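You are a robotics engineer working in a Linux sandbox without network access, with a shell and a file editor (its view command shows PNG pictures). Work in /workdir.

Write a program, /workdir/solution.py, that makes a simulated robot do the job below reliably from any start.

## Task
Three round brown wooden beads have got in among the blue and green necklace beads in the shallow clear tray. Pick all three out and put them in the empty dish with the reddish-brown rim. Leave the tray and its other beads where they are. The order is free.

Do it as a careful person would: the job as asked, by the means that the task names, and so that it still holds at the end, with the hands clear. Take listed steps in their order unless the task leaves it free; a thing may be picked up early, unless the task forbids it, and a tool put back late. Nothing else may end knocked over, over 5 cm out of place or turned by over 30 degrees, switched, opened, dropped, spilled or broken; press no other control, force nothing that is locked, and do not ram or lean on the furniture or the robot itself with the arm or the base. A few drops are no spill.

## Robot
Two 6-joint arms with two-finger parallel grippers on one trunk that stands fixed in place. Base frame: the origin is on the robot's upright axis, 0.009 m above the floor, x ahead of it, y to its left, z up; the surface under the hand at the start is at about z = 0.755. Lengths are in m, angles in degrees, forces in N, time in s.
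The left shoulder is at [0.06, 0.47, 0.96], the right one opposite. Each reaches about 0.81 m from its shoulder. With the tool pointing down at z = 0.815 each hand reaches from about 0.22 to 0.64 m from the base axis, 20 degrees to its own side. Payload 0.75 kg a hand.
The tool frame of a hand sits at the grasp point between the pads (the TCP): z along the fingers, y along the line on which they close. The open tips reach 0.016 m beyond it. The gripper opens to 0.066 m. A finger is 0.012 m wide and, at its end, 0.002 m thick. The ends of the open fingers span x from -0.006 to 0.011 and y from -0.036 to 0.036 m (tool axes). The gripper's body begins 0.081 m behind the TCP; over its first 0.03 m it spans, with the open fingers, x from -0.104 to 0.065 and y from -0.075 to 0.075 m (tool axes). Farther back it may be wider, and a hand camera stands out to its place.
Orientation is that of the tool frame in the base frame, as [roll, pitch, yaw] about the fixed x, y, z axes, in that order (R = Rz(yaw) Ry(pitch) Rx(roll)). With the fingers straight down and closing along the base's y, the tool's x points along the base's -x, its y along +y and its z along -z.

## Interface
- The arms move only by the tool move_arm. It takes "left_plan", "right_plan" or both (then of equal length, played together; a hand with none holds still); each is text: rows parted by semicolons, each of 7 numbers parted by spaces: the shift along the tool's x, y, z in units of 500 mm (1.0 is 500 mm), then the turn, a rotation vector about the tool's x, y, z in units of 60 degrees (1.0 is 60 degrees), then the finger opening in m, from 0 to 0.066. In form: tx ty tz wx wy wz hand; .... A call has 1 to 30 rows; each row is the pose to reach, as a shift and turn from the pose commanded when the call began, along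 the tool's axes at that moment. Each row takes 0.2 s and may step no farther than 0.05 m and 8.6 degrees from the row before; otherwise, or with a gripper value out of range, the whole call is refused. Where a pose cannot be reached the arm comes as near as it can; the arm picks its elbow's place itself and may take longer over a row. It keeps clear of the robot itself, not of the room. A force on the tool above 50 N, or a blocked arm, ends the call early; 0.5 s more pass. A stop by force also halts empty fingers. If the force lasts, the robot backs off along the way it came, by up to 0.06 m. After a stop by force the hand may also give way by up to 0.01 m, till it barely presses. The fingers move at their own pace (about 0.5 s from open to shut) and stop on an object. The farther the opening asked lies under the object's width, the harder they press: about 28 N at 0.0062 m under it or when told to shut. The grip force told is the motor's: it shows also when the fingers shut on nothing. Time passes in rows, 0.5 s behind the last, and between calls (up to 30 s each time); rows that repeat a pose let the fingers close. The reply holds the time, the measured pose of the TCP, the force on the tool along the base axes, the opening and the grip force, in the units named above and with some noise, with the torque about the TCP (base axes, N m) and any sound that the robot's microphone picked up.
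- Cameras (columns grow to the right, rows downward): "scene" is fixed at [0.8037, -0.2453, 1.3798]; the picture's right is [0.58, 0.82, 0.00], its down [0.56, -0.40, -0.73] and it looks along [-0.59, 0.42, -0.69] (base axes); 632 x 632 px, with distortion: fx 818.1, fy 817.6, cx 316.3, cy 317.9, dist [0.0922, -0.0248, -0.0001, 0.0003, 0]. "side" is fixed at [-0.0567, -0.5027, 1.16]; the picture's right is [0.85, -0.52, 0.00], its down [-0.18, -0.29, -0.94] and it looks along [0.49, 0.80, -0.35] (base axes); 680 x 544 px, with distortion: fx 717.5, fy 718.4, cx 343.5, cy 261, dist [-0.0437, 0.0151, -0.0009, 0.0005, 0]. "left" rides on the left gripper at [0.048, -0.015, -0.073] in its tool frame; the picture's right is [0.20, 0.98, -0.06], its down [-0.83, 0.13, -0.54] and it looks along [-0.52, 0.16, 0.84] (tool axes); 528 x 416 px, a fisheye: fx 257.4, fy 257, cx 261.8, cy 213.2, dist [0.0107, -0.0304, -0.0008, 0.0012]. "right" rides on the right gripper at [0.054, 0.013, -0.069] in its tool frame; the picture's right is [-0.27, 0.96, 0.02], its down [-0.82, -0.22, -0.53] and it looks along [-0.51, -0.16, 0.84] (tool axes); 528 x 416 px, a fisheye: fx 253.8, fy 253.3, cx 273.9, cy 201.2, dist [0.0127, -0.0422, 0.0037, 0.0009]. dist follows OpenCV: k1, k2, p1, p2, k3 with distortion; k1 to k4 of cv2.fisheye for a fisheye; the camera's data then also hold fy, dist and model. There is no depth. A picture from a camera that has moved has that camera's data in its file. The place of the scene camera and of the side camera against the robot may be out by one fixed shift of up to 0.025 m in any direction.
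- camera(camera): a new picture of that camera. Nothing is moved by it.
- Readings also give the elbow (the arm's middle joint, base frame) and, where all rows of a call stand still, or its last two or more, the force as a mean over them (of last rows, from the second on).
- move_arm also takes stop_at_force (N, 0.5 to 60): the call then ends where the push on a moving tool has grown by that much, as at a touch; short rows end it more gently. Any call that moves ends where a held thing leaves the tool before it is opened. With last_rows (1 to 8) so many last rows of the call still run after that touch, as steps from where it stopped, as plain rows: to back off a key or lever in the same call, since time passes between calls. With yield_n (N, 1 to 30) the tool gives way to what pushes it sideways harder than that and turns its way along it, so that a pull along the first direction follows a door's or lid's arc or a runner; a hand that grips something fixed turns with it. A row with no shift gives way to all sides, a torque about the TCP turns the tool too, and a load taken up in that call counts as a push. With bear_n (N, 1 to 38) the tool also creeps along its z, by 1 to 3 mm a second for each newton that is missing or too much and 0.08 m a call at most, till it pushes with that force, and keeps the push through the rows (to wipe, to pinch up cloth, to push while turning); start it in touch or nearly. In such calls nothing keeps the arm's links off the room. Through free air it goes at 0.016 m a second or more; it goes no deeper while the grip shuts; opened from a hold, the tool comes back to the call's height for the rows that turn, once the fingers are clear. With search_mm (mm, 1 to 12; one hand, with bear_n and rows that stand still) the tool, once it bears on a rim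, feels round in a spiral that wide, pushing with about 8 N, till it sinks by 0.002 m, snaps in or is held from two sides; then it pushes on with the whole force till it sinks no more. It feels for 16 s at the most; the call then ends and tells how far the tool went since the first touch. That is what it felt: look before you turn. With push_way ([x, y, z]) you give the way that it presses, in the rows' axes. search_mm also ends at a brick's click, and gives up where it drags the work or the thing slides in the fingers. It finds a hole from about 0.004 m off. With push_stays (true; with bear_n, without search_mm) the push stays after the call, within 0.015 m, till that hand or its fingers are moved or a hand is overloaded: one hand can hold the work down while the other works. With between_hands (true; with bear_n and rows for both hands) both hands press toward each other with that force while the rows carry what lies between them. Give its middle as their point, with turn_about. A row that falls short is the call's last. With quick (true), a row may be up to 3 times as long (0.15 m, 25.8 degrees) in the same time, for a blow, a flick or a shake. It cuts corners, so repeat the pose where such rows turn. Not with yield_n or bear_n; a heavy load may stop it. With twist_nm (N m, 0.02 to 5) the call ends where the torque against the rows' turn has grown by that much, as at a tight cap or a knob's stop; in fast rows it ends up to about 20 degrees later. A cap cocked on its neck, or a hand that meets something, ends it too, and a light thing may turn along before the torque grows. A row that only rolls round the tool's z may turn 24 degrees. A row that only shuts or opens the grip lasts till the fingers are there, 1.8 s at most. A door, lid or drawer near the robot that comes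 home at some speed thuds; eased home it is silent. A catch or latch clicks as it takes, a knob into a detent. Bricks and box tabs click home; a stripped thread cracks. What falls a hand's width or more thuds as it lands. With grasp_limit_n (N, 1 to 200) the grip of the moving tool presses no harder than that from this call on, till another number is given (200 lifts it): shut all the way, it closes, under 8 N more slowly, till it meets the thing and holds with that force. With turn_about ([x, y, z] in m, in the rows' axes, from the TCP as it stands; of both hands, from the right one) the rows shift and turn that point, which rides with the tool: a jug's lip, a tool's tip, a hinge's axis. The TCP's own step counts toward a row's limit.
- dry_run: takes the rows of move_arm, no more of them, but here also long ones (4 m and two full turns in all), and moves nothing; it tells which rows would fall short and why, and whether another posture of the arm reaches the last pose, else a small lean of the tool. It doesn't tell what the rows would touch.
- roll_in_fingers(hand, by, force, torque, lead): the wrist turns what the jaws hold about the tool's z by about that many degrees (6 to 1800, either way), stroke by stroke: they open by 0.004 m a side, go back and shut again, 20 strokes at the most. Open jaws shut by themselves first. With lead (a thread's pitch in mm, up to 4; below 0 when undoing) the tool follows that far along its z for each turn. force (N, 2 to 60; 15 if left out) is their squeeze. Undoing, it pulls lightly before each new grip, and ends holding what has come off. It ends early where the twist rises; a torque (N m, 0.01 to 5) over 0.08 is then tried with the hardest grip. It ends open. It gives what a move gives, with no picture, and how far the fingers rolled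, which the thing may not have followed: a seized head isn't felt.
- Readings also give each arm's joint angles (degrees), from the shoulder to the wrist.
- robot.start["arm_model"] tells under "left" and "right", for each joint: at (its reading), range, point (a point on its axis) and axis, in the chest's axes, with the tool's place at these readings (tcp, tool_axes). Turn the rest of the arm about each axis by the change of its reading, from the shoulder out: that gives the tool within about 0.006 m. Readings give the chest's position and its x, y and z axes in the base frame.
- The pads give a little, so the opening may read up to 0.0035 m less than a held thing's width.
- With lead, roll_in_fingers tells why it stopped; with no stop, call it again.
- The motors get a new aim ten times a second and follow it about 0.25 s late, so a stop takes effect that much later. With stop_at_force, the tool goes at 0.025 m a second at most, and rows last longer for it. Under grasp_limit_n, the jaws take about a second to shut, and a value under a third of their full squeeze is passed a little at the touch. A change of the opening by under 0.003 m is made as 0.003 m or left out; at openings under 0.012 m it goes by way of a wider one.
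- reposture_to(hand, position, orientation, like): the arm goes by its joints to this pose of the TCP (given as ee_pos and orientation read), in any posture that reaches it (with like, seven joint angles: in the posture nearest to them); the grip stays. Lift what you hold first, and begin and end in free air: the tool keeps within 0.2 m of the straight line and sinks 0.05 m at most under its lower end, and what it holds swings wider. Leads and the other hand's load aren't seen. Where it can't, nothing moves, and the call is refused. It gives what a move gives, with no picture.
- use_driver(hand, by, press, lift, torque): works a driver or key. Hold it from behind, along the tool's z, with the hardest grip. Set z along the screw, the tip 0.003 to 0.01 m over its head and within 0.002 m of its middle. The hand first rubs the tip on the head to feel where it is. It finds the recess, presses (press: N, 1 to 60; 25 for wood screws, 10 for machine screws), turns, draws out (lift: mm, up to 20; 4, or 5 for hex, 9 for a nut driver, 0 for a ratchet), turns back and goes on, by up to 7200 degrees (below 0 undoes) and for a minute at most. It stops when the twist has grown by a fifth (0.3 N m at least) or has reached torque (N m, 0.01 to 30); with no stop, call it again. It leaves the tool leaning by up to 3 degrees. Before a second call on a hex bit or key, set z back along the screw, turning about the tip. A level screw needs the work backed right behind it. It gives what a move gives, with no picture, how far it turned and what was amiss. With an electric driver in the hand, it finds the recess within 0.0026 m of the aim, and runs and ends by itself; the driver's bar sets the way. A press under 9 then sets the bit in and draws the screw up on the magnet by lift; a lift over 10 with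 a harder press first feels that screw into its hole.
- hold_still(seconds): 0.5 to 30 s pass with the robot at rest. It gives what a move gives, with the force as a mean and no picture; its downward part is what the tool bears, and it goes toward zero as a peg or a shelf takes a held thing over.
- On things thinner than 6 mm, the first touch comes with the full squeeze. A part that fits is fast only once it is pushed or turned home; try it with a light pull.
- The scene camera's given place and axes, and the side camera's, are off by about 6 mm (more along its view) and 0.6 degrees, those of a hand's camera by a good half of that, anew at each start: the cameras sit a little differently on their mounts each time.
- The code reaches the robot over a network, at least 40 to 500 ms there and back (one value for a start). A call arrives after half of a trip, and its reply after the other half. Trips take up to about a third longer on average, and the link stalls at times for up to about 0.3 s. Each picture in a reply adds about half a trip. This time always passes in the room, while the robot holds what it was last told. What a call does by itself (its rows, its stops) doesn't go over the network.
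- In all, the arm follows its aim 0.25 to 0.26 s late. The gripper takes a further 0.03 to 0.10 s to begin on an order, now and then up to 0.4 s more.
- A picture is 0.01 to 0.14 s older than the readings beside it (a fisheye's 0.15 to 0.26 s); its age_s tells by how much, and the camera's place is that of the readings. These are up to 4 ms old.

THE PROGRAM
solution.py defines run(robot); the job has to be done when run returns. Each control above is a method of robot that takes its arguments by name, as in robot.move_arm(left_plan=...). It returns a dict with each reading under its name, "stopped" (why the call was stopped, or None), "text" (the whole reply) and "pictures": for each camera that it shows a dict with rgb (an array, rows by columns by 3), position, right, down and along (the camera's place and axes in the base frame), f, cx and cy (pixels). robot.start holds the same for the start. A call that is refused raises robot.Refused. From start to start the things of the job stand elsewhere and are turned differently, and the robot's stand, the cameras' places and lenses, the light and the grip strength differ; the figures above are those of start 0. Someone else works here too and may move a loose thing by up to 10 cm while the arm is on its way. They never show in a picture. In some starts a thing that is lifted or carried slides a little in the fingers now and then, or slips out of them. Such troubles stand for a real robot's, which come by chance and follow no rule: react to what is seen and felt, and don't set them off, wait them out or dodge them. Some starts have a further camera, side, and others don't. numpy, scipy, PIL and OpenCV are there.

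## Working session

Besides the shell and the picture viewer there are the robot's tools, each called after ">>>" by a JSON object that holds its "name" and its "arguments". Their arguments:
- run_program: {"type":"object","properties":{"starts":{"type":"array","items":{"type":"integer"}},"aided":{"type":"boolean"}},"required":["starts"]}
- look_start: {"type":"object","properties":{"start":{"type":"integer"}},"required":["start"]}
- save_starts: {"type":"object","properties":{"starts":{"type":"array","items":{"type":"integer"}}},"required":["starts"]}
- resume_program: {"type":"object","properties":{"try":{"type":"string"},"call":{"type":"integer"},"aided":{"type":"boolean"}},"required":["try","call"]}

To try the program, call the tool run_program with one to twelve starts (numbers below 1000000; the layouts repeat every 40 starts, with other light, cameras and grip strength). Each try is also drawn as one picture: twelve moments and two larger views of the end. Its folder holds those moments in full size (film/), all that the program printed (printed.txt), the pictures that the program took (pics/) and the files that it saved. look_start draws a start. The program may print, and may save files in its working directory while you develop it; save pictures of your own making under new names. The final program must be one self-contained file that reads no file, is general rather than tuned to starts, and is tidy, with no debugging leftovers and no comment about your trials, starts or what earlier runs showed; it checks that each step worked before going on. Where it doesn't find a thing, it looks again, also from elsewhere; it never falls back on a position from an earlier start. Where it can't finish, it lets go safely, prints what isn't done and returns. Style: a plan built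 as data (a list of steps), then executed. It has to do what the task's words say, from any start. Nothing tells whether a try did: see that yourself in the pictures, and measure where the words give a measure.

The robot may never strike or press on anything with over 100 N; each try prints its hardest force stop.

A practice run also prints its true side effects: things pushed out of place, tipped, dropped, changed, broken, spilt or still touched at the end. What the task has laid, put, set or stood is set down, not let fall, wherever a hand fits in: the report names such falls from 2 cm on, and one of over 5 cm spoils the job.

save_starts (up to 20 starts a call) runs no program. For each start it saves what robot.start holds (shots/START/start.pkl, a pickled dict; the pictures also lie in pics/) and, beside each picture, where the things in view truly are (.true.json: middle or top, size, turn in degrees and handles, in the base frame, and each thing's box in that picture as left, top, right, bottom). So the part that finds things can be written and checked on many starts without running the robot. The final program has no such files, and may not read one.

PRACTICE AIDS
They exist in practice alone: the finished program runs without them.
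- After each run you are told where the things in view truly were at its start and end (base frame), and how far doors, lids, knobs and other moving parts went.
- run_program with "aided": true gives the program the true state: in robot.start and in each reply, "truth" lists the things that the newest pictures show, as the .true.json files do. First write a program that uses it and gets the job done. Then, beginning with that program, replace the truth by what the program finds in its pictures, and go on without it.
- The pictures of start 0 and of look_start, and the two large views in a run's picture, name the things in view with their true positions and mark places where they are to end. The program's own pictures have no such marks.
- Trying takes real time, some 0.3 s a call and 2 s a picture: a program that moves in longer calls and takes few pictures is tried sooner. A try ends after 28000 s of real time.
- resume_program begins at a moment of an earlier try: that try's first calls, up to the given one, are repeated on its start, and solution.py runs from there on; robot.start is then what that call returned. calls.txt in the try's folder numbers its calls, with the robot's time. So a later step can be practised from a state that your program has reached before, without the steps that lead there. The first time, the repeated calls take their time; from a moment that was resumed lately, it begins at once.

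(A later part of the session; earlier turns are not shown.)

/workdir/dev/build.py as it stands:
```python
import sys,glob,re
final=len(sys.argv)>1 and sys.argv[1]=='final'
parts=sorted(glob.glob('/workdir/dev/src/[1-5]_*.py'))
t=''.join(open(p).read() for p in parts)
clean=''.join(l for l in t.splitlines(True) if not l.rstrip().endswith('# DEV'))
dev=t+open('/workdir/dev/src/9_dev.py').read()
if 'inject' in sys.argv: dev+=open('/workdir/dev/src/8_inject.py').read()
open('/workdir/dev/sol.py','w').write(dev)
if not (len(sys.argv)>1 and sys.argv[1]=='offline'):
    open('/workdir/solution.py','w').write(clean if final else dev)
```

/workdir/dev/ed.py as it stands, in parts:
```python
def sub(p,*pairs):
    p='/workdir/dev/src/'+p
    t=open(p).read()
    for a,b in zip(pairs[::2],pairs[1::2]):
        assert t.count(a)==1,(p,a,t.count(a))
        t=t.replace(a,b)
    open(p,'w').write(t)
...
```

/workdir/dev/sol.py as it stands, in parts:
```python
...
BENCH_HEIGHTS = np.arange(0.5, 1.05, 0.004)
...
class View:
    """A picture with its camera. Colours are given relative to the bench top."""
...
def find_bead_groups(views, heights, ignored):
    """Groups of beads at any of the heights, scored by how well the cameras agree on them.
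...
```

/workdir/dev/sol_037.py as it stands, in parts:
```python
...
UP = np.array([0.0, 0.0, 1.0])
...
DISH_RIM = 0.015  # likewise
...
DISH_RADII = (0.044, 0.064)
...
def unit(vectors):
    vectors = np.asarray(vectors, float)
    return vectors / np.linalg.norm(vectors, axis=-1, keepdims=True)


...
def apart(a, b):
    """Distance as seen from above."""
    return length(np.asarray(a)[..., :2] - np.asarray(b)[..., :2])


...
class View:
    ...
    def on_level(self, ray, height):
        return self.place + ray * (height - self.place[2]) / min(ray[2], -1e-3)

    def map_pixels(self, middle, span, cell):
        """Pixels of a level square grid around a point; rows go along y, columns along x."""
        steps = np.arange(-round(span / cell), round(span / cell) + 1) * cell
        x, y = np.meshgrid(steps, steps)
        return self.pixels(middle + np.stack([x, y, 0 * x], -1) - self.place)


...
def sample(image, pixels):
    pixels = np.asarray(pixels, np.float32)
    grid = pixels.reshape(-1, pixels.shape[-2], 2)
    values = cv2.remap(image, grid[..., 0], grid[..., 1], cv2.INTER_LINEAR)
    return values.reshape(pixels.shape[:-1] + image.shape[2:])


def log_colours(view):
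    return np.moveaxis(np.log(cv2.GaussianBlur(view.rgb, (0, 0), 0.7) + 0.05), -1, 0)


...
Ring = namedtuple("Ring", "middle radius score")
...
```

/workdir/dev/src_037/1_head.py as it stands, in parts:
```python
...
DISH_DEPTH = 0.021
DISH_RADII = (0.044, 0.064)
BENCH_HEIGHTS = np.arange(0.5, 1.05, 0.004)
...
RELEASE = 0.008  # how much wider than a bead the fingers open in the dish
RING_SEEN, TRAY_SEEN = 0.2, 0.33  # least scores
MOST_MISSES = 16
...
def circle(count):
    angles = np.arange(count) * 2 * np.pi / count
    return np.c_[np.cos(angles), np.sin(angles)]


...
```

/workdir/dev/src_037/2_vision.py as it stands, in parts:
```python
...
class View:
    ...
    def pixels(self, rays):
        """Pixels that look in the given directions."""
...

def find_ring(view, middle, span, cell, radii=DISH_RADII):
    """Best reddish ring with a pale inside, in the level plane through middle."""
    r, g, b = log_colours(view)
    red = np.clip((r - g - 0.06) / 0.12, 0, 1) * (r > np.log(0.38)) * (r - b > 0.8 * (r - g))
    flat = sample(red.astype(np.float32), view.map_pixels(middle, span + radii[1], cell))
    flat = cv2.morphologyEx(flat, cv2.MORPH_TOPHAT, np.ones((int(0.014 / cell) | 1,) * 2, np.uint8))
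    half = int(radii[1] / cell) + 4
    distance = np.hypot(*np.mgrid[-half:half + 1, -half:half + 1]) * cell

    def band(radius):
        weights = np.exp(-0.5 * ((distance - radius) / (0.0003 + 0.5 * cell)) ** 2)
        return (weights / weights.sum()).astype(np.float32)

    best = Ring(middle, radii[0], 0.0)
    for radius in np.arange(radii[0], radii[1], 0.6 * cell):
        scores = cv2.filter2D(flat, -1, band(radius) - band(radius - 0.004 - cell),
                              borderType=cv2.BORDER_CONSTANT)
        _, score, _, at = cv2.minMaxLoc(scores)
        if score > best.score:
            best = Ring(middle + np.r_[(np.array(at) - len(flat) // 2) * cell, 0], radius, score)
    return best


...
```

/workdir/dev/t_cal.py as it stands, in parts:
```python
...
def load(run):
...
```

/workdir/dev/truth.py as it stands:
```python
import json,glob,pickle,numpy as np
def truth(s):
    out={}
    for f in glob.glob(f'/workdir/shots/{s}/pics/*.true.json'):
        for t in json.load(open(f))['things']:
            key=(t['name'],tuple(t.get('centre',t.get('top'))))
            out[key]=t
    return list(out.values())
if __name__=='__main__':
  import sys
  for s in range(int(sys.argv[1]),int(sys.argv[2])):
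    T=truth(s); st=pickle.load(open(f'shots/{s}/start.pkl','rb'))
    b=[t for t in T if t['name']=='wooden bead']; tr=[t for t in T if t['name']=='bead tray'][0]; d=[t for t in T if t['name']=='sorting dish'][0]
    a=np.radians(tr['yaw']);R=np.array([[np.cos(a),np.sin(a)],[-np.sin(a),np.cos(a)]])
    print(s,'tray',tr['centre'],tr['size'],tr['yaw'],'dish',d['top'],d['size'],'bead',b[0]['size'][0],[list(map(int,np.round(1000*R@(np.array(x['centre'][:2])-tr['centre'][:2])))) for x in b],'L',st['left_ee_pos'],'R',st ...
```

View /workdir/dev/ring_failed.png

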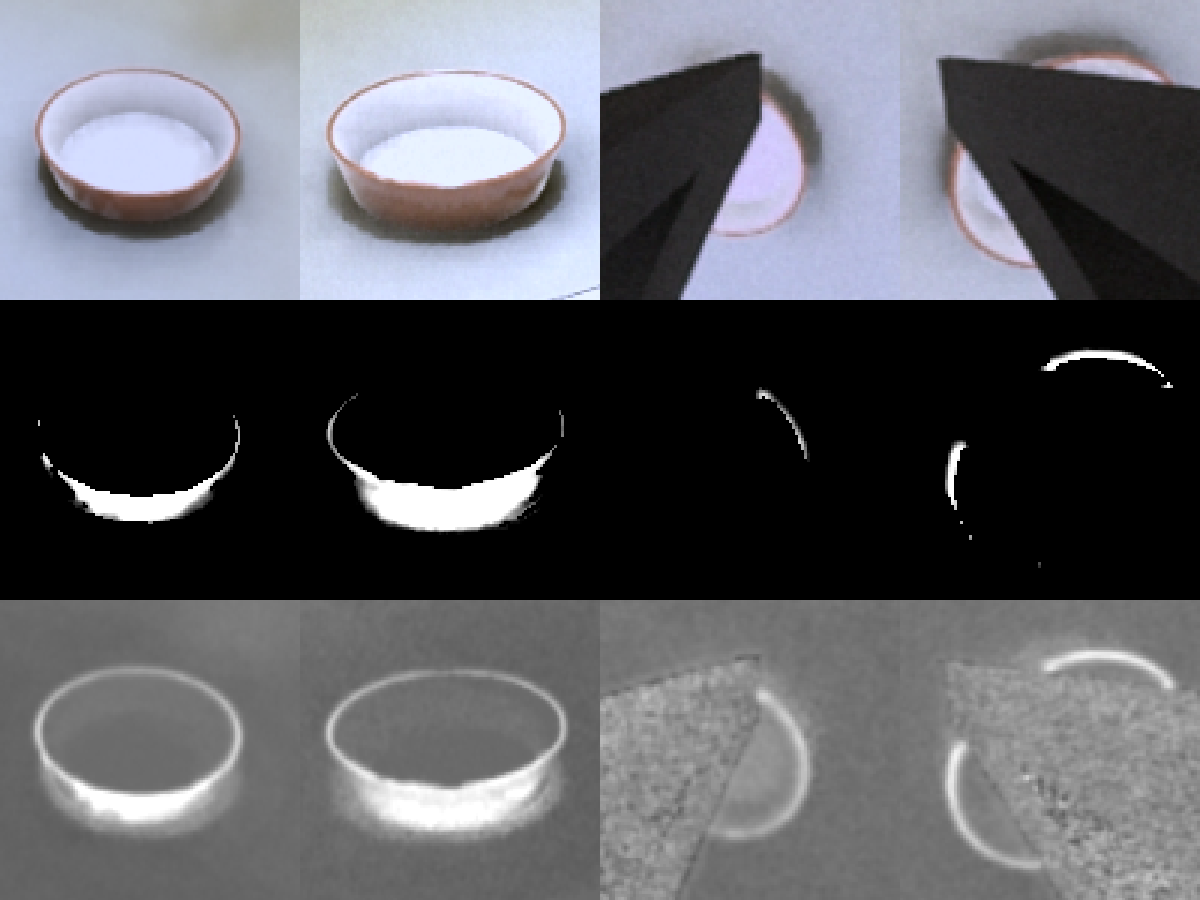

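```bash
cd /workdir/dev; cp -r src src_037; cp sol.py sol_037.py; cat > mk_ring.py <<'E'
import pickle,sys,os,numpy as np,cv2
from sol_037 import *
from truth import truth
from multiprocessing import Pool
cv2.setNumThreads(1)
def one(s):
    st=pickle.load(open(f'/workdir/shots/{s}/start.pkl','rb')); T=truth(s)
    views={k:View(p) for k,p in st['pictures'].items()}
    gs=find_bead_groups(list(views.values()),BENCH_HEIGHTS,[[]]*len(views))
    d=[t for t in T if t['name']=='sorting dish' and 'top' in t][0]
    b=np.mean([t['centre'] for t in T if t['name']=='wooden bead'],0)
    return s,dict(group=max(gs,key=lambda g:g.score).middle if gs else None,dish=np.array(d['top']),beads=b)
old=pickle.load(open('ring_cases.pkl','rb')) if os.path.exists('ring_cases.pkl') else {}
with Pool(2) as p: old.update(dict(p.map(one,[s for s in os.listdir('/workdir/shots') if s not in old])))
pickle.dump(old,open('ring_cases.pkl','wb'))
e=np.array([c['group']-c['beads'] for c in old.values() if c['group'] is not None]); print(len(old),len(e),np.percentile(np.abs(e),[50,90,99,100],axis=0))
E
time python mk_ring.py
```

```text
140 140 [[0.0038 0.0046 0.015 ]
 [0.0112 0.0124 0.0211]
 [0.0192 0.0164 0.024 ]
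 [0.0202 0.0175 0.031 ]]
real	0m33.193s
user	1m1.171s
sys	0m1.357s
```

>>> {"name": "save_starts", "arguments": {"starts": [400007,400047,400087,400127,400167,400207,400247,400287,400327,400367,400407,400447]}}

```text
shots/400007: start.pkl, pics/000_scene.true.json, pics/000_right.true.json, pics/000_left.true.json, pics/000_side.true.json
shots/400047: start.pkl, pics/000_scene.true.json, pics/000_right.true.json, pics/000_left.true.json, pics/000_side.true.json
shots/400087: start.pkl, pics/000_scene.true.json, pics/000_right.true.json, pics/000_left.true.json, pics/000_side.true.json
shots/400127: start.pkl, pics/000_scene.true.json, pics/000_right.true.json, pics/000_left.true.json, pics/000_side.true.json
shots/400167: start.pkl, pics/000_scene.true.json, pics/000_right.true.json, pics/000_left.true.json, pics/000_side.true.json
shots/400207: start.pkl, pics/000_scene.true.json, pics/000_right.true.json, pics/000_left.true.json, pics/000_side.true.json
shots/400247: start.pkl, pics/000_scene.true.json, pics/000_right.true.json, pics/000_left.true.json, pics/000_side.true.json
shots/400287: start.pkl, pics/000_scene.true.json, pics/000_right.true.json, pics/000_left.true.json, pics/000_side.true.json
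shots/400327: start.pkl, pics/000_scene.true.json, pics/000_right.true.json, pics/000_left.true.json, pics/000_side.true.json
shots/400367: start.pkl, pics/000_scene.true.json, pics/000_right.true.json, pics/000_left.true.json, pics/000_side.true.json
shots/400407: start.pkl, pics/000_scene.true.json, pics/000_right.true.json, pics/000_left.true.json, pics/000_side.true.json
shots/400447: start.pkl, pics/000_scene.true.json, pics/000_right.true.json, pics/000_left.true.json, pics/000_side.true.json
```

```bash
cd /workdir/dev; python mk_ring.py; cat > ringv.py <<'E'
from sol_037 import *
def old(view, middle, span, cell, radii=DISH_RADII):
    r, g, b = log_colours(view)
    red = np.clip((r - g - 0.06) / 0.12, 0, 1) * (r > np.log(0.38)) * (r - b > 0.8 * (r - g))
    return bands(red,view,middle,span,cell,radii)
def bands(red,view,middle,span,cell,radii):
    flat = sample(red.astype(np.float32), view.map_pixels(middle, span + radii[1], cell))
    flat = cv2.morphologyEx(flat, cv2.MORPH_TOPHAT, np.ones((int(0.014 / cell) | 1,) * 2, np.uint8))
    half = int(radii[1] / cell) + 4
    distance = np.hypot(*np.mgrid[-half:half + 1, -half:half + 1]) * cell
    def band(radius):
        weights = np.exp(-0.5 * ((distance - radius) / (0.0003 + 0.5 * cell)) ** 2)
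        return (weights / weights.sum()).astype(np.float32)
    rs=np.arange(radii[0], radii[1], 0.6 * cell)
    return rs,np.array([cv2.filter2D(flat, -1, band(radius) - band(radius - 0.004 - cell),borderType=cv2.BORDER_CONSTANT) for radius in rs])
def local(view, middle, span, cell, radii=DISH_RADII,lo=0.03,w=0.1,sig=6,k=4,hue=0.6,gold=9):
    colours=log_colours(view)
    weight=np.exp(k*colours[1])
    r,g,b=[c-cv2.GaussianBlur(c*weight,(0,0),sig)/cv2.GaussianBlur(weight,(0,0),sig) for c in colours]
    red = np.clip((r - g - lo) / w, 0, 1) * (colours[0] > np.log(0.38)) * (r - b > hue * (r - g))*(r-b<gold*(r-g))
    return bands(red,view,middle,span,cell,radii)
def closing(view, middle, span, cell, radii=DISH_RADII,lo=0.03,w=0.1,size=13,hue=0.6,gold=9):
    colours=log_colours(view)
    r,g,b=[-cv2.morphologyEx(c,cv2.MORPH_BLACKHAT,np.ones((size,size),np.uint8)) for c in colours]
    red = np.clip((r - g - lo) / w, 0, 1) * (colours[0] > np.log(0.38)) * (r - b > hue * (r - g))*(r-b<gold*(r-g))
    return bands(red,view,middle,span,cell,radii)
def dil(view, middle, span, cell, radii=DISH_RADII,lo=0.03,w=0.1,size=11,hue=0.6,gold=9):
    colours=log_colours(view)
    r,g,b=[c-cv2.dilate(c,np.ones((size,size),np.uint8)) for c in colours]
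    red = np.clip((r - g - lo) / w, 0, 1) * (colours[0] > np.log(0.38)) * (r - b > hue * (r - g))*(r-b<gold*(r-g))
    return bands(red,view,middle,span,cell,radii)
E
cat > t_ring2.py <<'E'
import pickle,sys,os,numpy as np,cv2
from ringv import *
from multiprocessing import Pool
cv2.setNumThreads(1)
C=pickle.load(open('ring_cases.pkl','rb'))
C['failed']=dict(group=np.array([0.735,0.28,0.83]),dish=np.array([0.482,0.067,0.803]))
def one(a):
    s,name=a; f=eval(name); c=C[s]
    pics={'scene':pickle.load(open('failed_scene.pkl','rb'))} if s=='failed' else pickle.load(open(f'/workdir/shots/{s}/start.pkl','rb'))['pictures']
    out=[]
    mid=np.array([0.5,0,c['group'][2]+DISH_RIM])
    for k,p in pics.items():
        v=View(p); rs,S=f(v,mid,0.75,0.002); S=S.max(0)
        n=len(S)//2; y,x=np.mgrid[-n:n+1,-n:n+1]*0.002
        e=v.on_level(unit(c['dish']+0.022*UP-v.place),mid[2])
        d=np.hypot(x+0.5-e[0],y-e[1]); F=np.where(d>0.09,S,0); i=np.unravel_index(F.argmax(),F.shape)
        j=np.unravel_index(S.argmax(),S.shape)
        out.append((s,k,S[d<0.04].max(),F.max(),(round(x[i]+0.5,2),round(y[i],2)),Ring(np.array([x[j]+0.5,y[j],0]),0,S[j])))
    return out
if __name__=='__main__':
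  keys=list(C)
  if os.environ.get('SUB'): keys=keys[-13:]+keys[:-13:4]
  for name in sys.argv[1:]:
    with Pool(2) as p: R=p.map(one,[(s,name) for s in keys])
    print('==',name)
    A=[o for r in R for o in r]
    for k in ('scene','side','left','right'):
        t=np.array([o[2:4] for o in A if o[1]==k]); print(' ',k,'true',np.percentile(t[:,0],[0,5,25,50,90]).round(2),'false',np.percentile(t[:,1],[50,90,100]).round(2))
    res=[]
    for r in R:
        rings=[o[5] for o in r]
        best = max(rings, key=lambda ring: ring.score + sum(other.score for other in rings if apart(ring.middle, other.middle) < 0.07))
        res.append((round(float(best.score),2),r[0][0],round(float(apart(best.middle,C[r[0][0]]['dish'])),3)))
    print('  lowest',sorted(res)[:7]); print('  wrong',[x for x in res if x[2]>0.07])
    print('  top false',[(o[0],o[1],round(float(o[3]),2),tuple(map(float,o[4]))) for o in sorted(A,key=lambda o:-o[3])[:4]],flush=True)
E
time SUB=1 python t_ring2.py old local closing dil "partial(local,gold=2.5)"
```

```text
152 152 [[0.0038 0.0043 0.015 ]
 [0.0109 0.0123 0.021 ]
 [0.019  0.0163 0.024 ]
 [0.0202 0.0175 0.031 ]]
== old
  scene true [0.11 0.22 0.5  0.61 0.75] false [0.14 0.17 0.24]
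  side true [0.06 0.08 0.16 0.26 0.45] false [0.14 0.16 0.19]
  left true [0.   0.   0.1  0.16 0.33] false [0.12 0.14 0.19]
  right true [0.   0.   0.16 0.24 0.53] false [0.1  0.15 0.22]
  lowest [(0.2, 'failed', 0.016), (0.25, '23', 0.008), (0.37, '400327', 0.005), (0.4, '400127', 0.009), (0.41, '255666', 0.01), (0.43, '228183', 0.02), (0.43, '9', 0.004)]
  wrong []
  top false [('400447', 'scene', 0.24, (0.91, 0.19)), ('4', 'right', 0.22, (0.24, -0.21)), ('4', 'left', 0.19, (0.2, 0.42)), ('31', 'side', 0.19, (0.59, 0.15))]
== local
  scene true [0.1  0.43 0.65 0.74 0.8 ] false [0.14 0.19 0.24]
  side true [0.06 0.16 0.38 0.48 0.62] false [0.14 0.17 0.19]
  left true [0.   0.   0.19 0.28 0.59] false [0.13 0.17 0.19]
  right true [0.   0.   0.29 0.41 0.7 ] false [0.13 0.16 0.19]
  lowest [(0.49, 'failed', 0.016), (0.59, '400127', 0.011), (0.6, '228183', 0.02), (0.61, '776363', 0.006), (0.62, '9', 0.004), (0.63, '400327', 0.008), (0.65, '255666', 0.006)]
  wrong []
  top false [('400447', 'scene', 0.24, (0.91, 0.19)), ('27183', 'scene', 0.22, (0.6, 0.61)), ('96', 'scene', 0.21, (0.75, 0.06)), ('15', 'scene', 0.19, (0.49, 0.42))]
== closing
  scene true [0.11 0.39 0.57 0.63 0.78] false [0.15 0.19 0.23]
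  side true [0.07 0.2  0.36 0.43 0.57] false [0.15 0.17 0.2 ]
  left true [0.   0.   0.16 0.28 0.62] false [0.13 0.16 0.18]
  right true [0.   0.   0.27 0.44 0.71] false [0.12 0.14 0.17]
  lowest [(0.53, '9', 0.004), (0.54, '400127', 0.011), (0.55, '400087', 0.006), (0.56, '23', 0.01), (0.57, '104', 0.007), (0.57, '776363', 0.006), (0.58, '150030', 0.009)]
  wrong []
  top false [('23', 'scene', 0.23, (0.76, -0.12)), ('182642', 'side', 0.2, (0.53, -0.61)), ('31', 'side', 0.2, (0.58, 0.15)), ('55529', 'scene', 0.2, (1.0, 0.38))]
== dil
  scene true [0.19 0.47 0.7  0.74 0.81] false [0.18 0.25 0.28]
  side true [0.15 0.15 0.42 0.59 0.74] false [0.17 0.23 0.29]
  left true [0.   0.   0.2  0.28 0.64] false [0.15 0.21 0.25]
  right true [0.   0.   0.31 0.43 0.72] false [0.15 0.19 0.21]
  lowest [(0.52, 'failed', 0.016), (0.62, '776363', 0.006), (0.67, '15', 0.012), (0.67, '96', 0.014), (0.68, '400327', 0.005), (0.68, '627661', 0.004), (0.69, '54', 0.014)]
  wrong []
  top false [('776363', 'side', 0.29, (0.8, 0.21)), ('400367', 'side', 0.29, (0.9, 0.08)), ('255666', 'scene', 0.28, (0.79, -0.17)), ('296967', 'scene', 0.28, (0.93, 0.07))]
== partial(local,gold=2.5)
  scene true [0.1  0.43 0.65 0.74 0.8 ] false [0.13 0.17 0.21]
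  side true [0.06 0.16 0.38 0.48 0.62] false [0.13 0.16 0.21]
  left true [0.   0.   0.19 0.28 0.59] false [0.13 0.18 0.19]
  right true [0.   0.   0.28 0.41 0.7 ] false [0.13 0.15 0.19]
  lowest [(0.49, 'failed', 0.016), (0.59, '400127', 0.011), (0.6, '228183', 0.02), (0.61, '776363', 0.006), (0.62, '9', 0.004), (0.63, '400327', 0.008), (0.65, '255666', 0.006)]
  wrong []
  top false [('27183', 'scene', 0.21, (0.6, 0.61)), ('912346', 'side', 0.21, (0.24, 0.77)), ('627661', 'left', 0.19, (0.77, 0.18)), ('4', 'right', 0.19, (0.34, -0.1))]
real	3m32.474s
user	6m26.672s
sys	0m23.249s
```

```bash
cd /workdir/dev; cat >> ringv.py <<'E'
def plain(flat,cell,radii):
    flat=flat.astype(np.float32)
    half = int(radii[1] / cell) + 4
    distance = np.hypot(*np.mgrid[-half:half + 1, -half:half + 1]) * cell
    def band(radius):
        weights = np.exp(-0.5 * ((distance - radius) / (0.0003 + 0.5 * cell)) ** 2)
        return (weights / weights.sum()).astype(np.float32)
    rs=np.arange(radii[0], radii[1], 0.6 * cell)
    return rs,np.array([cv2.filter2D(flat, -1, band(radius) - band(radius - 0.004 - cell),borderType=cv2.BORDER_CONSTANT) for radius in rs])
def flatc(view, middle, span, cell, radii=DISH_RADII,lo=0.03,w=0.1,size=0.014,hue=0.6,gold=2.5):
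    flat = sample(np.dstack(log_colours(view)), view.map_pixels(middle, span + radii[1], cell))
    r,g,b=-np.moveaxis(cv2.morphologyEx(flat, cv2.MORPH_BLACKHAT, np.ones((int(size / cell) | 1,) * 2, np.uint8)),-1,0)
    red = np.clip((r - g - lo) / w, 0, 1) * (flat[...,0] > np.log(0.38)) * (r - b > hue * (r - g))*(r-b<gold*(r-g))
    return plain(red,cell,radii)
E
cat > mk_close.py <<'E'
import pickle,glob,re,os,numpy as np
from sol_037 import *
out=[]
for f in sorted(glob.glob('/workdir/runs/*/log.pkl')):
    d=os.path.dirname(f)
    if not os.path.exists(d+'/debug.txt'): continue
    m=re.findall(r'in dish Ring\(middle=array\(\[([^]]*)\]\), radius=np.float64\(([\d.]*)\)',open(d+'/debug.txt').read())
    if not m: continue
    mid=np.array(eval(m[0][0])); L=pickle.load(open(f,'rb')); got=[]
    for i,(k,kw,r) in enumerate(L):
        if k!='cam' or kw['camera'] not in('left','right'): continue
        p=r['pictures'][kw['camera']]; last=[x for x in L[:i] if x[0]!='cam'][-1][2]; h=kw['camera']
        R=Rotation.from_euler('xyz',last[h+'_orientation'],degrees=True).as_matrix(); t=(mid-last[h+'_ee_pos'])@R
        if np.hypot(*t[:2])<0.05 and t[2]<0.13: got.append((os.path.basename(d),i,p,mid,float(m[0][1]),last[h+'_finger_gap']<0.03))
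    out+=got[:3]+got[-3:]
pickle.dump(out[:len(out)//8+1],open('/tmp/x.pkl','wb'))
pickle.dump(out,open('/tmp/close.pkl','wb')); print(len(out))
E
python mk_close.py; cat > t_ring3.py <<'E'
import pickle,sys,numpy as np,cv2
from ringv import *
from multiprocessing import Pool
cv2.setNumThreads(1)
D=pickle.load(open('/tmp/close.pkl','rb'))
def best(f,v,mid,span,cell,*a):
    rs,S=f(v,mid,span,cell,*a); k,y,x=np.unravel_index(S.argmax(),S.shape); n=S.shape[1]//2
    yy,xx=np.mgrid[:len(S[0]),:len(S[0])]
    return Ring(mid+np.r_[x-n,y-n,0]*cell,rs[k],S.max()),np.where(np.hypot(yy-y,xx-x)*cell>0.12,S.max(0),0).max()
def one(a):
    i,name=a; f=eval(name); run,c,p,mid,rad,held=D[i]; v=View(p)
    r,false=best(f,v,mid,0.14,0.0015); r2,_=best(f,v,r.middle,0.01,0.0005,(r.radius-0.0015,r.radius+0.0015))
    return [*r2.middle[:2],r2.radius,r.score,false,held]
ref=None
for name in sys.argv[1:]:
    with Pool(2) as p: R=np.array(p.map(one,[(i,name) for i in range(len(D))]))
    if ref is None: ref=R
    d=(R-ref)[:,:3]*1e3; h=R[:,5]>0
    print(name,'open',np.percentile(R[~h,3],[0,2,10,50]).round(2),'held',np.percentile(R[h,3],[0,2,10,50]).round(2),'false',np.percentile(R[:,4],[50,100]).round(2),'diff mean',d.mean(0).round(2),'|d|',np.percentile(np.abs(d).max(1),[50,90,99,100]).round(2))
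    print('   ',[(D[i][0],D[i][1],round(float(R[i,3]),2)) for i in np.argsort(R[:,3])[:4]],flush=True)
E
time python t_ring3.py old "partial(local,gold=2.5)" "partial(closing,gold=2.5)" flatc; SUB=1 python t_ring2.py flatc "partial(closing,gold=2.5)"
```

```text
408
old open [0.31 0.41 0.51 0.76] held [0.21 0.22 0.33 0.52] false [0.07 0.2 ] diff mean [0. 0. 0.] |d| [0. 0. 0. 0.]
    [('008_start9', 96, 0.21), ('008_start9', 96, 0.21), ('008_start9', 52, 0.22), ('008_start9', 52, 0.22)]
partial(local,gold=2.5) open [0.33 0.41 0.64 0.81] held [0.22 0.23 0.34 0.54] false [0.08 0.19] diff mean [ 0.03 -0.25 -0.02] |d| [ 0.    0.5   7.43 45.5 ]
    [('008_start9', 52, 0.22), ('008_start9', 52, 0.22), ('008_start9', 96, 0.23), ('008_start9', 96, 0.23)]
partial(closing,gold=2.5) open [0.32 0.39 0.56 0.77] held [0.2  0.2  0.28 0.5 ] false [0.07 0.15] diff mean [ 0.2  -0.35  0.23] |d| [ 0.5   1.   17.46 32.  ]
    [('008_start9', 52, 0.2), ('008_start9', 52, 0.2), ('014_start150030', 141, 0.2), ('008_start9', 96, 0.21)]
flatc open [0.34 0.41 0.62 0.81] held [0.21 0.21 0.35 0.55] false [0.07 0.16] diff mean [ 0.34 -0.06  0.2 ] |d| [ 0.5   1.   17.43 38.5 ]
    [('008_start9', 52, 0.21), ('008_start9', 52, 0.21), ('008_start9', 96, 0.21), ('008_start9', 96, 0.21)]
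== flatc
  scene true [0.06 0.29 0.51 0.61 0.78] false [0.11 0.15 0.18]
  side true [0.09 0.22 0.33 0.41 0.56] false [0.13 0.15 0.2 ]
  left true [0.   0.   0.13 0.18 0.55] false [0.1  0.13 0.16]
  right true [0.   0.   0.25 0.41 0.72] false [0.09 0.13 0.14]
  lowest [(0.46, '400087', 0.006), (0.49, '23', 0.012), (0.49, 'failed', 0.016), (0.51, '104', 0.007), (0.51, '400127', 0.009), (0.52, '9', 0.004), (0.53, '400367', 0.018)]
  wrong []
  top false [('263487', 'side', 0.2, (0.71, 0.32)), ('29', 'scene', 0.18, (0.53, 0.07)), ('400287', 'side', 0.18, (0.85, 0.57)), ('400447', 'scene', 0.18, (0.92, 0.2))]
== partial(closing,gold=2.5)
  scene true [0.11 0.39 0.56 0.63 0.77] false [0.13 0.19 0.26]
  side true [0.07 0.2  0.36 0.43 0.57] false [0.14 0.17 0.2 ]
  left true [0.   0.   0.16 0.27 0.61] false [0.13 0.16 0.18]
  right true [0.   0.   0.27 0.44 0.71] false [0.12 0.14 0.18]
  lowest [(0.53, '23', 0.01), (0.53, '400127', 0.011), (0.53, '9', 0.004), (0.55, '400087', 0.006), (0.56, '104', 0.007), (0.56, '150030', 0.013), (0.56, '776363', 0.006)]
  wrong []
  top false [('23', 'scene', 0.26, (0.76, -0.12)), ('182642', 'side', 0.2, (0.53, -0.61)), ('55529', 'scene', 0.2, (1.0, 0.38)), ('400367', 'scene', 0.19, (0.76, -0.4))]
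real	2m11.361s
user	4m5.096s
sys	0m10.696s
```

```bash
cd /workdir/dev; cat > t_ring4.py <<'E'
import sys; names=sys.argv[1:]; sys.argv=sys.argv[:1]
from t_ring3 import *
import t_ring3
with Pool(2) as p: R=[np.array(p.map(t_ring3.one,[(i,name) for i in range(len(D))])) for name in names]
d=np.max([np.abs(r-R[0])[:,:3].max(1) for r in R],0); seen=set(); ims=[]
for i in np.argsort(-d):
    run,c,p,mid,rad,held=D[i]
    if (run,c) in seen: continue
    seen.add((run,c)); v=View(p); im=p['rgb'][:,:,::-1].copy()
    for r,col in zip(R,[(255,0,0),(0,200,0),(0,0,255)]):
        for q in v.pixels(np.r_[r[i,:2],mid[2]]+np.c_[circle(40)*r[i,2],np.zeros(40)]-v.place): cv2.circle(im,tuple(map(int,q.round())),2,col,-1)
    cv2.putText(im,f'{run} {c} {d[i]*1e3:.1f} '+' '.join('%.2f'%r[i,3] for r in R),(5,20),0,0.6,(0,255,255),2); ims.append(im)
    if len(ims)==9: break
cv2.imwrite('ring_diff.png',np.vstack([np.hstack(ims[k:k+3]) for k in (0,3,6)]))
E
python t_ring4.py old "partial(local,gold=2.5)"
```

```text
(no output)
```

View /workdir/dev/ring_diff.png

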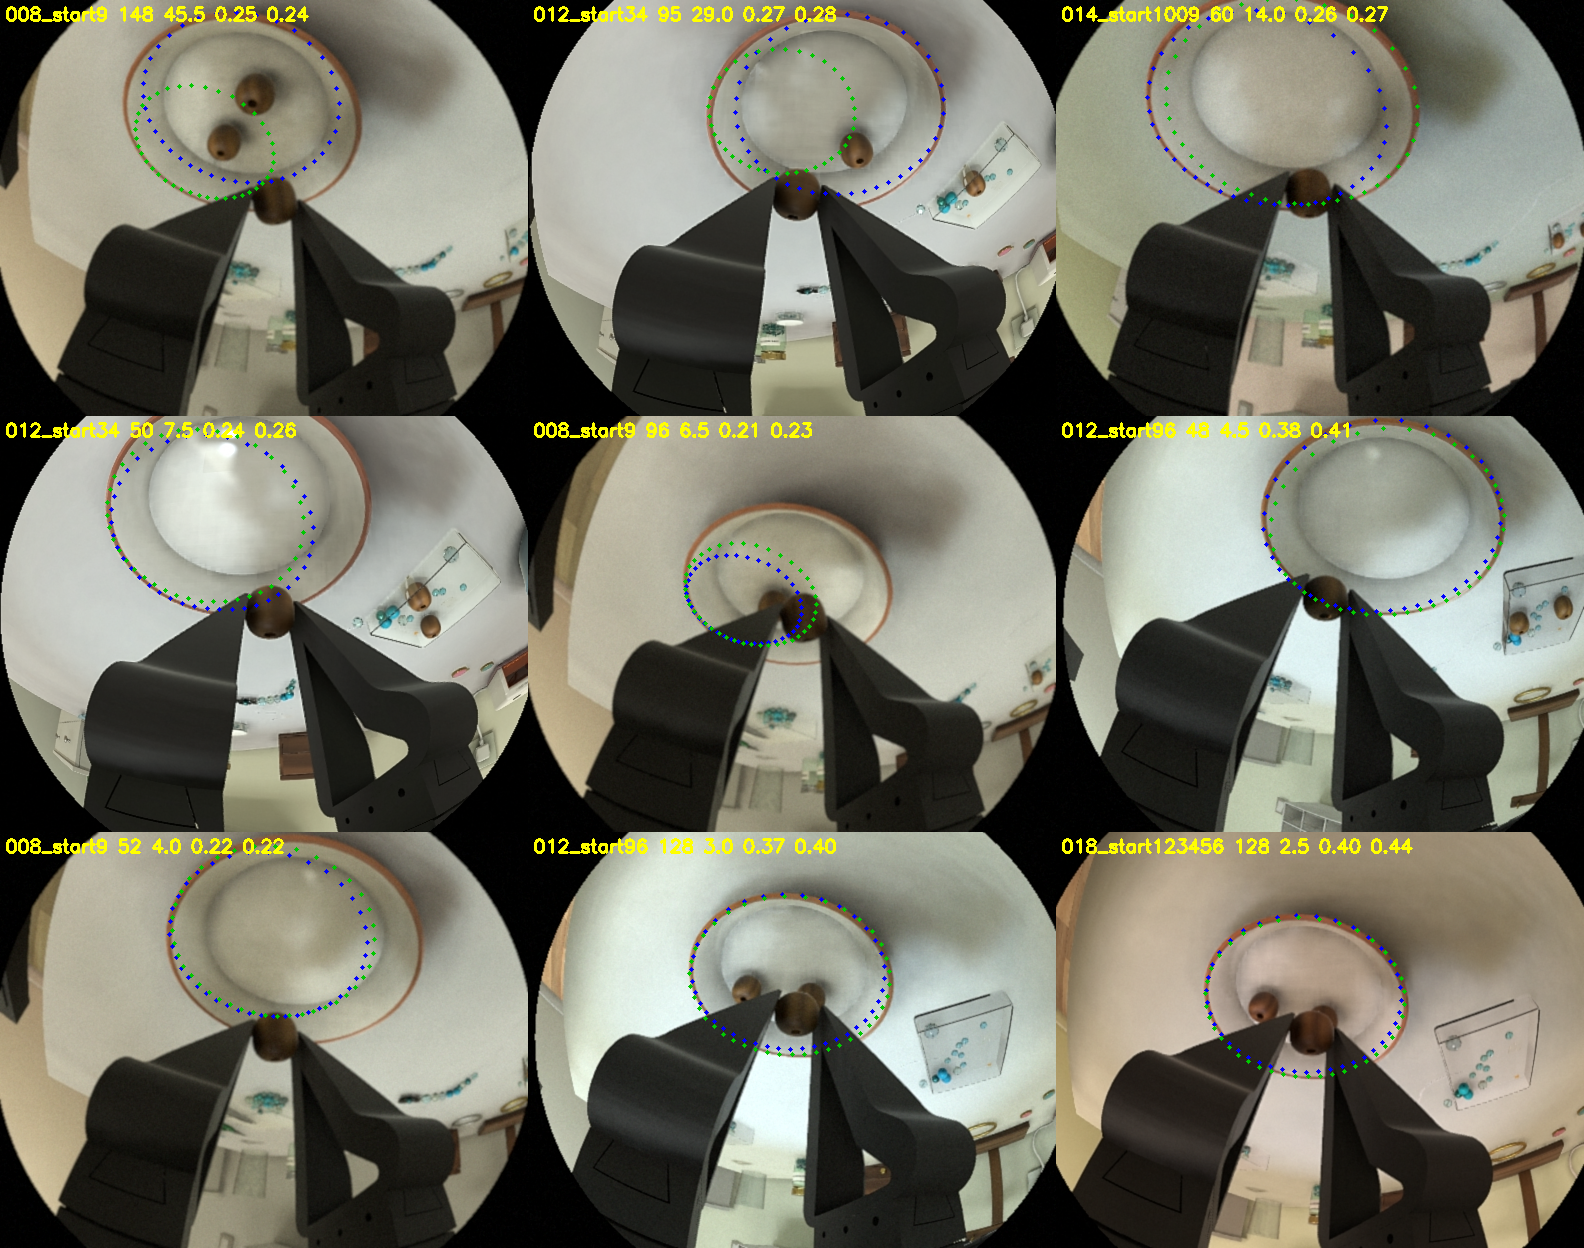

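```bash
cd /workdir/dev; python - <<'E'
import glob,re,numpy as np,os
rows=[]
for f in sorted(glob.glob('/workdir/runs/*/debug.txt')):
    t=open(f).read()
    for m in re.finditer(r'^ring Ring\(middle=array\(\[([^]]*)\]\), radius=(?:np.float64\()?([\d.]*)\)?, score=([\d.]*)',t,re.M):
        rows.append((f.split('/')[3],float(m[2]),float(m[3])))
A=np.array([r[1:] for r in rows]); print(len(A),np.percentile(A,[0,1,10,50,90,99,100],axis=0).round(4))
print(sorted(rows,key=lambda r:r[2])[:12]); print(sorted(rows,key=lambda r:-r[1])[:12])
from truth import truth
sz=[t['size'][0] for s in os.listdir('/workdir/shots') for t in truth(s) if t['name']=='sorting dish' and 'centre' in t]; print(np.percentile(sz,[0,5,50,95,100]))
E
SUB=1 python t_ring2.py "partial(local,gold=2.5,radii=(0.044,0.068))" "partial(local,gold=2.5,k=0)" "partial(local,gold=2.5,lo=0.025,w=0.07)"; python t_ring3.py  "partial(local,gold=2.5,radii=(0.044,0.075))" 2>&1 | tail -3
```

```text
1434 [[0.044  0.    ]
 [0.0494 0.4079]
 [0.0503 0.538 ]
 [0.053  0.7469]
 [0.0584 0.8443]
 [0.0593 0.8832]
 [0.062  0.9009]]
[('011_start64', 0.044, 0.0), ('011_start64', 0.044, 0.0), ('011_start64', 0.044, 0.0), ('011_start64', 0.044, 0.0), ('011_start64', 0.044, 0.0), ('011_start64', 0.044, 0.0), ('011_start64', 0.044, 0.0), ('036_start700032', 0.053899999999999976, 0.3389057219028473), ('012_start33', 0.05749999999999997, 0.35939061641693115), ('027_start20417', 0.050299999999999984, 0.38895419239997864), ('012_start33', 0.05659999999999997, 0.3918646574020386), ('011_start69', 0.05749999999999997, 0.40158116817474365)]
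[('036_start540004', 0.06199999999999996, 0.5806401968002319), ('025_start700004', 0.06019999999999996, 0.5265608429908752), ('026_start700004', 0.06019999999999996, 0.5468112230300903), ('026_start700004', 0.06019999999999996, 0.5521283149719238), ('028_start452204', 0.06019999999999996, 0.5835779309272766), ('028_start700004', 0.06019999999999996, 0.5504353046417236), ('033_start561204', 0.06019999999999996, 0.5886152386665344), ('036_start540004', 0.06019999999999996, 0.8314378261566162), ('036_start540004', 0.06019999999999996, 0.8024210929870605), ('036_start540004', 0.06019999999999996, 0.5728467702865601), ('036_start540004', 0.06019999999999996, 0.6796000599861145), ('008_start9', 0.059299999999999964, 0.553821861743927)]
[0.103 0.104 0.115 0.12  0.12 ]
== partial(local,gold=2.5,radii=(0.044,0.068))
  scene true [0.1  0.43 0.65 0.74 0.8 ] false [0.13 0.17 0.21]
  side true [0.06 0.16 0.38 0.48 0.62] false [0.13 0.16 0.21]
  left true [0.   0.   0.19 0.28 0.59] false [0.13 0.18 0.19]
  right true [0.   0.   0.28 0.41 0.7 ] false [0.13 0.15 0.19]
  lowest [(0.49, 'failed', 0.016), (0.59, '400127', 0.011), (0.6, '228183', 0.02), (0.61, '776363', 0.006), (0.62, '9', 0.004), (0.63, '400327', 0.008), (0.65, '255666', 0.006)]
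  wrong []
  top false [('27183', 'scene', 0.21, (0.6, 0.61)), ('912346', 'side', 0.21, (0.24, 0.77)), ('627661', 'left', 0.19, (0.77, 0.18)), ('4', 'right', 0.19, (0.34, -0.1))]
== partial(local,gold=2.5,k=0)
  scene true [0.17 0.39 0.57 0.65 0.72] false [0.12 0.16 0.22]
  side true [0.1  0.19 0.39 0.49 0.63] false [0.15 0.17 0.19]
  left true [0.   0.   0.15 0.22 0.52] false [0.13 0.17 0.22]
  right true [0.   0.   0.24 0.34 0.62] false [0.11 0.15 0.15]
  lowest [(0.49, '776363', 0.006), (0.49, 'failed', 0.016), (0.52, '400007', 0.009), (0.55, '23', 0.012), (0.55, '400087', 0.006), (0.58, '228183', 0.02), (0.58, '627661', 0.015)]
  wrong []
  top false [('394493', 'left', 0.22, (0.66, 0.58)), ('7', 'scene', 0.22, (0.94, 0.49)), ('55529', 'scene', 0.21, (1.0, 0.38)), ('23', 'left', 0.2, (0.53, 0.62))]
== partial(local,gold=2.5,lo=0.025,w=0.07)
  scene true [0.1  0.55 0.74 0.81 0.86] false [0.14 0.17 0.24]
  side true [0.07 0.19 0.46 0.57 0.69] false [0.14 0.17 0.21]
  left true [0.   0.   0.22 0.32 0.73] false [0.13 0.2  0.21]
  right true [0.   0.   0.36 0.52 0.82] false [0.14 0.17 0.2 ]
  lowest [(0.6, 'failed', 0.016), (0.7, '400127', 0.011), (0.7, '9', 0.004), (0.71, '400327', 0.008), (0.71, '627661', 0.015), (0.72, '228183', 0.012), (0.74, '263487', 0.014)]
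  wrong []
  top false [('27183', 'scene', 0.24, (0.6, 0.62)), ('912346', 'side', 0.21, (0.24, 0.79)), ('55529', 'left', 0.21, (0.32, -0.07)), ('627661', 'left', 0.2, (0.77, 0.18))]
    raise self._value
TypeError: local() got multiple values for argument 'radii'
```

```bash
cd /workdir/dev; python - <<'E'
from ed import *
sub('2_vision.py','''def find_ring(view, middle, span, cell, radii=DISH_RADII):
    """Best reddish ring with a pale inside, in the level plane through middle."""
    r, g, b = log_colours(view)
    red = np.clip((r - g - 0.06) / 0.12, 0, 1) * (r > np.log(0.38)) * (r - b > 0.8 * (r - g))
    flat = sample(red.astype(np.float32), view.map_pixels(middle, span + radii[1], cell))
''','''def redness(view):
    """How much redder each pixel is than the pale things around it, which share its light."""
    colours = log_colours(view)
    paleness, lit = np.exp(4 * colours[1]), colours[0] > np.log(0.38)
    around = partial(cv2.GaussianBlur, ksize=(0, 0), sigmaX=6)
    r, g, b = (colour - around(colour * paleness) / around(paleness) for colour in colours)
    brownish = (r - b > 0.6 * (r - g)) & (r - b < 2.5 * (r - g))
    return np.clip((r - g - 0.025) / 0.07, 0, 1) * (lit & brownish)


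def find_ring(view, middle, span, cell, radii=DISH_RADII):
    """Best reddish ring with a pale inside, in the level plane through middle."""
    flat = sample(redness(view), view.map_pixels(middle, span + radii[1], cell))
''')
sub('1_head.py','DISH_RADII = (0.044, 0.064)','DISH_RADII = (0.044, 0.068)','RING_SEEN, TRAY_SEEN = 0.2, 0.33','RING_SEEN, TRAY_SEEN = 0.25, 0.33')
E
python build.py offline; cat >> ringv.py <<'E'
import sol
def new(view, middle, span, cell, radii=sol.DISH_RADII):
    return bands(sol.redness(view),view,middle,span,cell,radii)
def wide(f):
    return lambda view,middle,span,cell,radii=(0.044,0.078): f(view,middle,span,cell,radii)
E
python t_ring2.py new; python t_ring3.py "wide(old)" "wide(new)"
```

```text
== new
  scene true [0.08 0.6  0.76 0.81 0.86] false [0.14 0.18 0.25]
  side true [0.07 0.13 0.42 0.56 0.68] false [0.14 0.17 0.24]
  left true [0.   0.   0.24 0.41 0.71] false [0.14 0.18 0.21]
  right true [0.   0.17 0.44 0.7  0.83] false [0.14 0.18 0.2 ]
  lowest [(0.59, '277207', 0.002), (0.6, 'failed', 0.016), (0.63, '637758', 0.019), (0.66, '361447', 0.011), (0.68, '60', 0.031), (0.69, '273824', 0.007), (0.69, '604394', 0.017)]
  wrong []
  top false [('47', 'scene', 0.25, (0.99, 0.32)), ('27183', 'scene', 0.24, (0.6, 0.62)), ('2', 'side', 0.24, (0.82, 0.02)), ('33', 'side', 0.21, (0.7, 0.3))]
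wide(old) open [0.42 0.48 0.57 0.76] held [0.27 0.29 0.38 0.53] false [0.07 0.2 ] diff mean [0. 0. 0.] |d| [0. 0. 0. 0.]
    [('008_start9', 52, 0.27), ('008_start9', 52, 0.27), ('008_start9', 148, 0.29), ('008_start9', 148, 0.29)]
wide(new) open [0.55 0.61 0.77 0.86] held [0.3  0.32 0.44 0.59] false [0.09 0.24] diff mean [ 0.04 -0.1   0.04] |d| [ 0.    0.5   2.43 13.5 ]
    [('008_start9', 52, 0.3), ('008_start9', 52, 0.3), ('008_start9', 148, 0.32), ('008_start9', 148, 0.32)]
```

```bash
cd /workdir/dev; python build.py; python - <<'E'
import pickle,numpy as np
C=pickle.load(open('ring_cases.pkl','rb'))
for s in sorted(C,key=int):
    if int(s)%40==7:
        st=pickle.load(open(f'/workdir/shots/{s}/start.pkl','rb'))
        print(s,C[s]['beads'].round(3),C[s]['dish'],st['pictures']['scene']['position'],st['chest position'])
z=np.array([c['beads'][2] for c in C.values()]); print(np.percentile(z,[0,5,25,50,75,95,100]))
E
```

```text
7 [0.739 0.269 0.809] [0.482 0.067 0.803] [ 0.2673 -0.4209  1.4091] [0.0001, 0.0001, 0.96]
47 [0.739 0.269 0.809] [0.482 0.067 0.803] [0.5598 0.0943 1.7418] [-0.0, 0.0001, 0.96]
221287 [0.739 0.269 0.809] [0.482 0.067 0.803] [0.7009 0.647  1.4981] [-0.0001, -0.0001, 0.9599]
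263487 [0.739 0.269 0.809] [0.482 0.067 0.803] [0.726  0.7466 1.4325] [0.0, 0.0001, 0.9599]
277207 [0.739 0.269 0.853] [0.482 0.067 0.846] [0.8094 0.8452 1.2433] [0.0001, 0.0001, 0.9602]
296967 [0.739 0.269 0.853] [0.482 0.067 0.846] [0.0894 0.629  1.4025] [-0.0001, 0.0, 0.9601]
361447 [0.739 0.269 0.853] [0.482 0.067 0.846] [0.5896 0.7367 1.5024] [0.0, -0.0002, 0.9599]
400007 [0.739 0.269 0.852] [0.482 0.067 0.846] [ 0.9533 -0.1729  1.5471] [-0.0001, 0.0001, 0.9601]
400047 [0.739 0.269 0.852] [0.482 0.067 0.846] [0.862 0.421 1.631] [0.0001, -0.0001, 0.96]
400087 [0.739 0.269 0.852] [0.482 0.067 0.846] [0.5859 0.6201 1.5962] [-0.0, 0.0, 0.9599]
400127 [0.739 0.269 0.852] [0.482 0.067 0.846] [0.6879 0.7322 1.4488] [-0.0001, 0.0, 0.9598]
400167 [0.739 0.269 0.852] [0.482 0.067 0.846] [ 0.9452 -0.1335  1.5761] [-0.0001, -0.0, 0.9601]
400207 [0.739 0.269 0.852] [0.482 0.067 0.846] [0.6276 0.64   1.5905] [0.0001, 0.0001, 0.96]
400247 [0.739 0.269 0.852] [0.482 0.067 0.846] [0.5604 0.7425 1.466 ] [0.0001, -0.0001, 0.9598]
400287 [0.739 0.269 0.852] [0.482 0.067 0.846] [0.7151 0.5977 1.6273] [-0.0, 0.0, 0.9599]
400327 [0.739 0.269 0.852] [0.482 0.067 0.846] [0.7287 0.7454 1.4465] [-0.0001, 0.0, 0.96]
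400367 [0.739 0.269 0.852] [0.482 0.067 0.846] [0.802  0.8704 1.8053] [-0.0, -0.0001, 0.96]
400407 [0.739 0.269 0.852] [0.482 0.067 0.846] [0.8392 0.4572 1.6269] [-0.0, -0.0001, 0.9601]
400447 [0.739 0.269 0.852] [0.482 0.067 0.846] [ 0.9074 -0.1636  1.588 ] [-0.0001, -0.0001, 0.9599]
742407 [0.739 0.269 0.852] [0.482 0.067 0.846] [ 0.2028 -0.4395  1.3868] [0.0, 0.0003, 0.96]
[0.658   0.67575 0.7225  0.749   0.796   0.86785 0.88   ]
```

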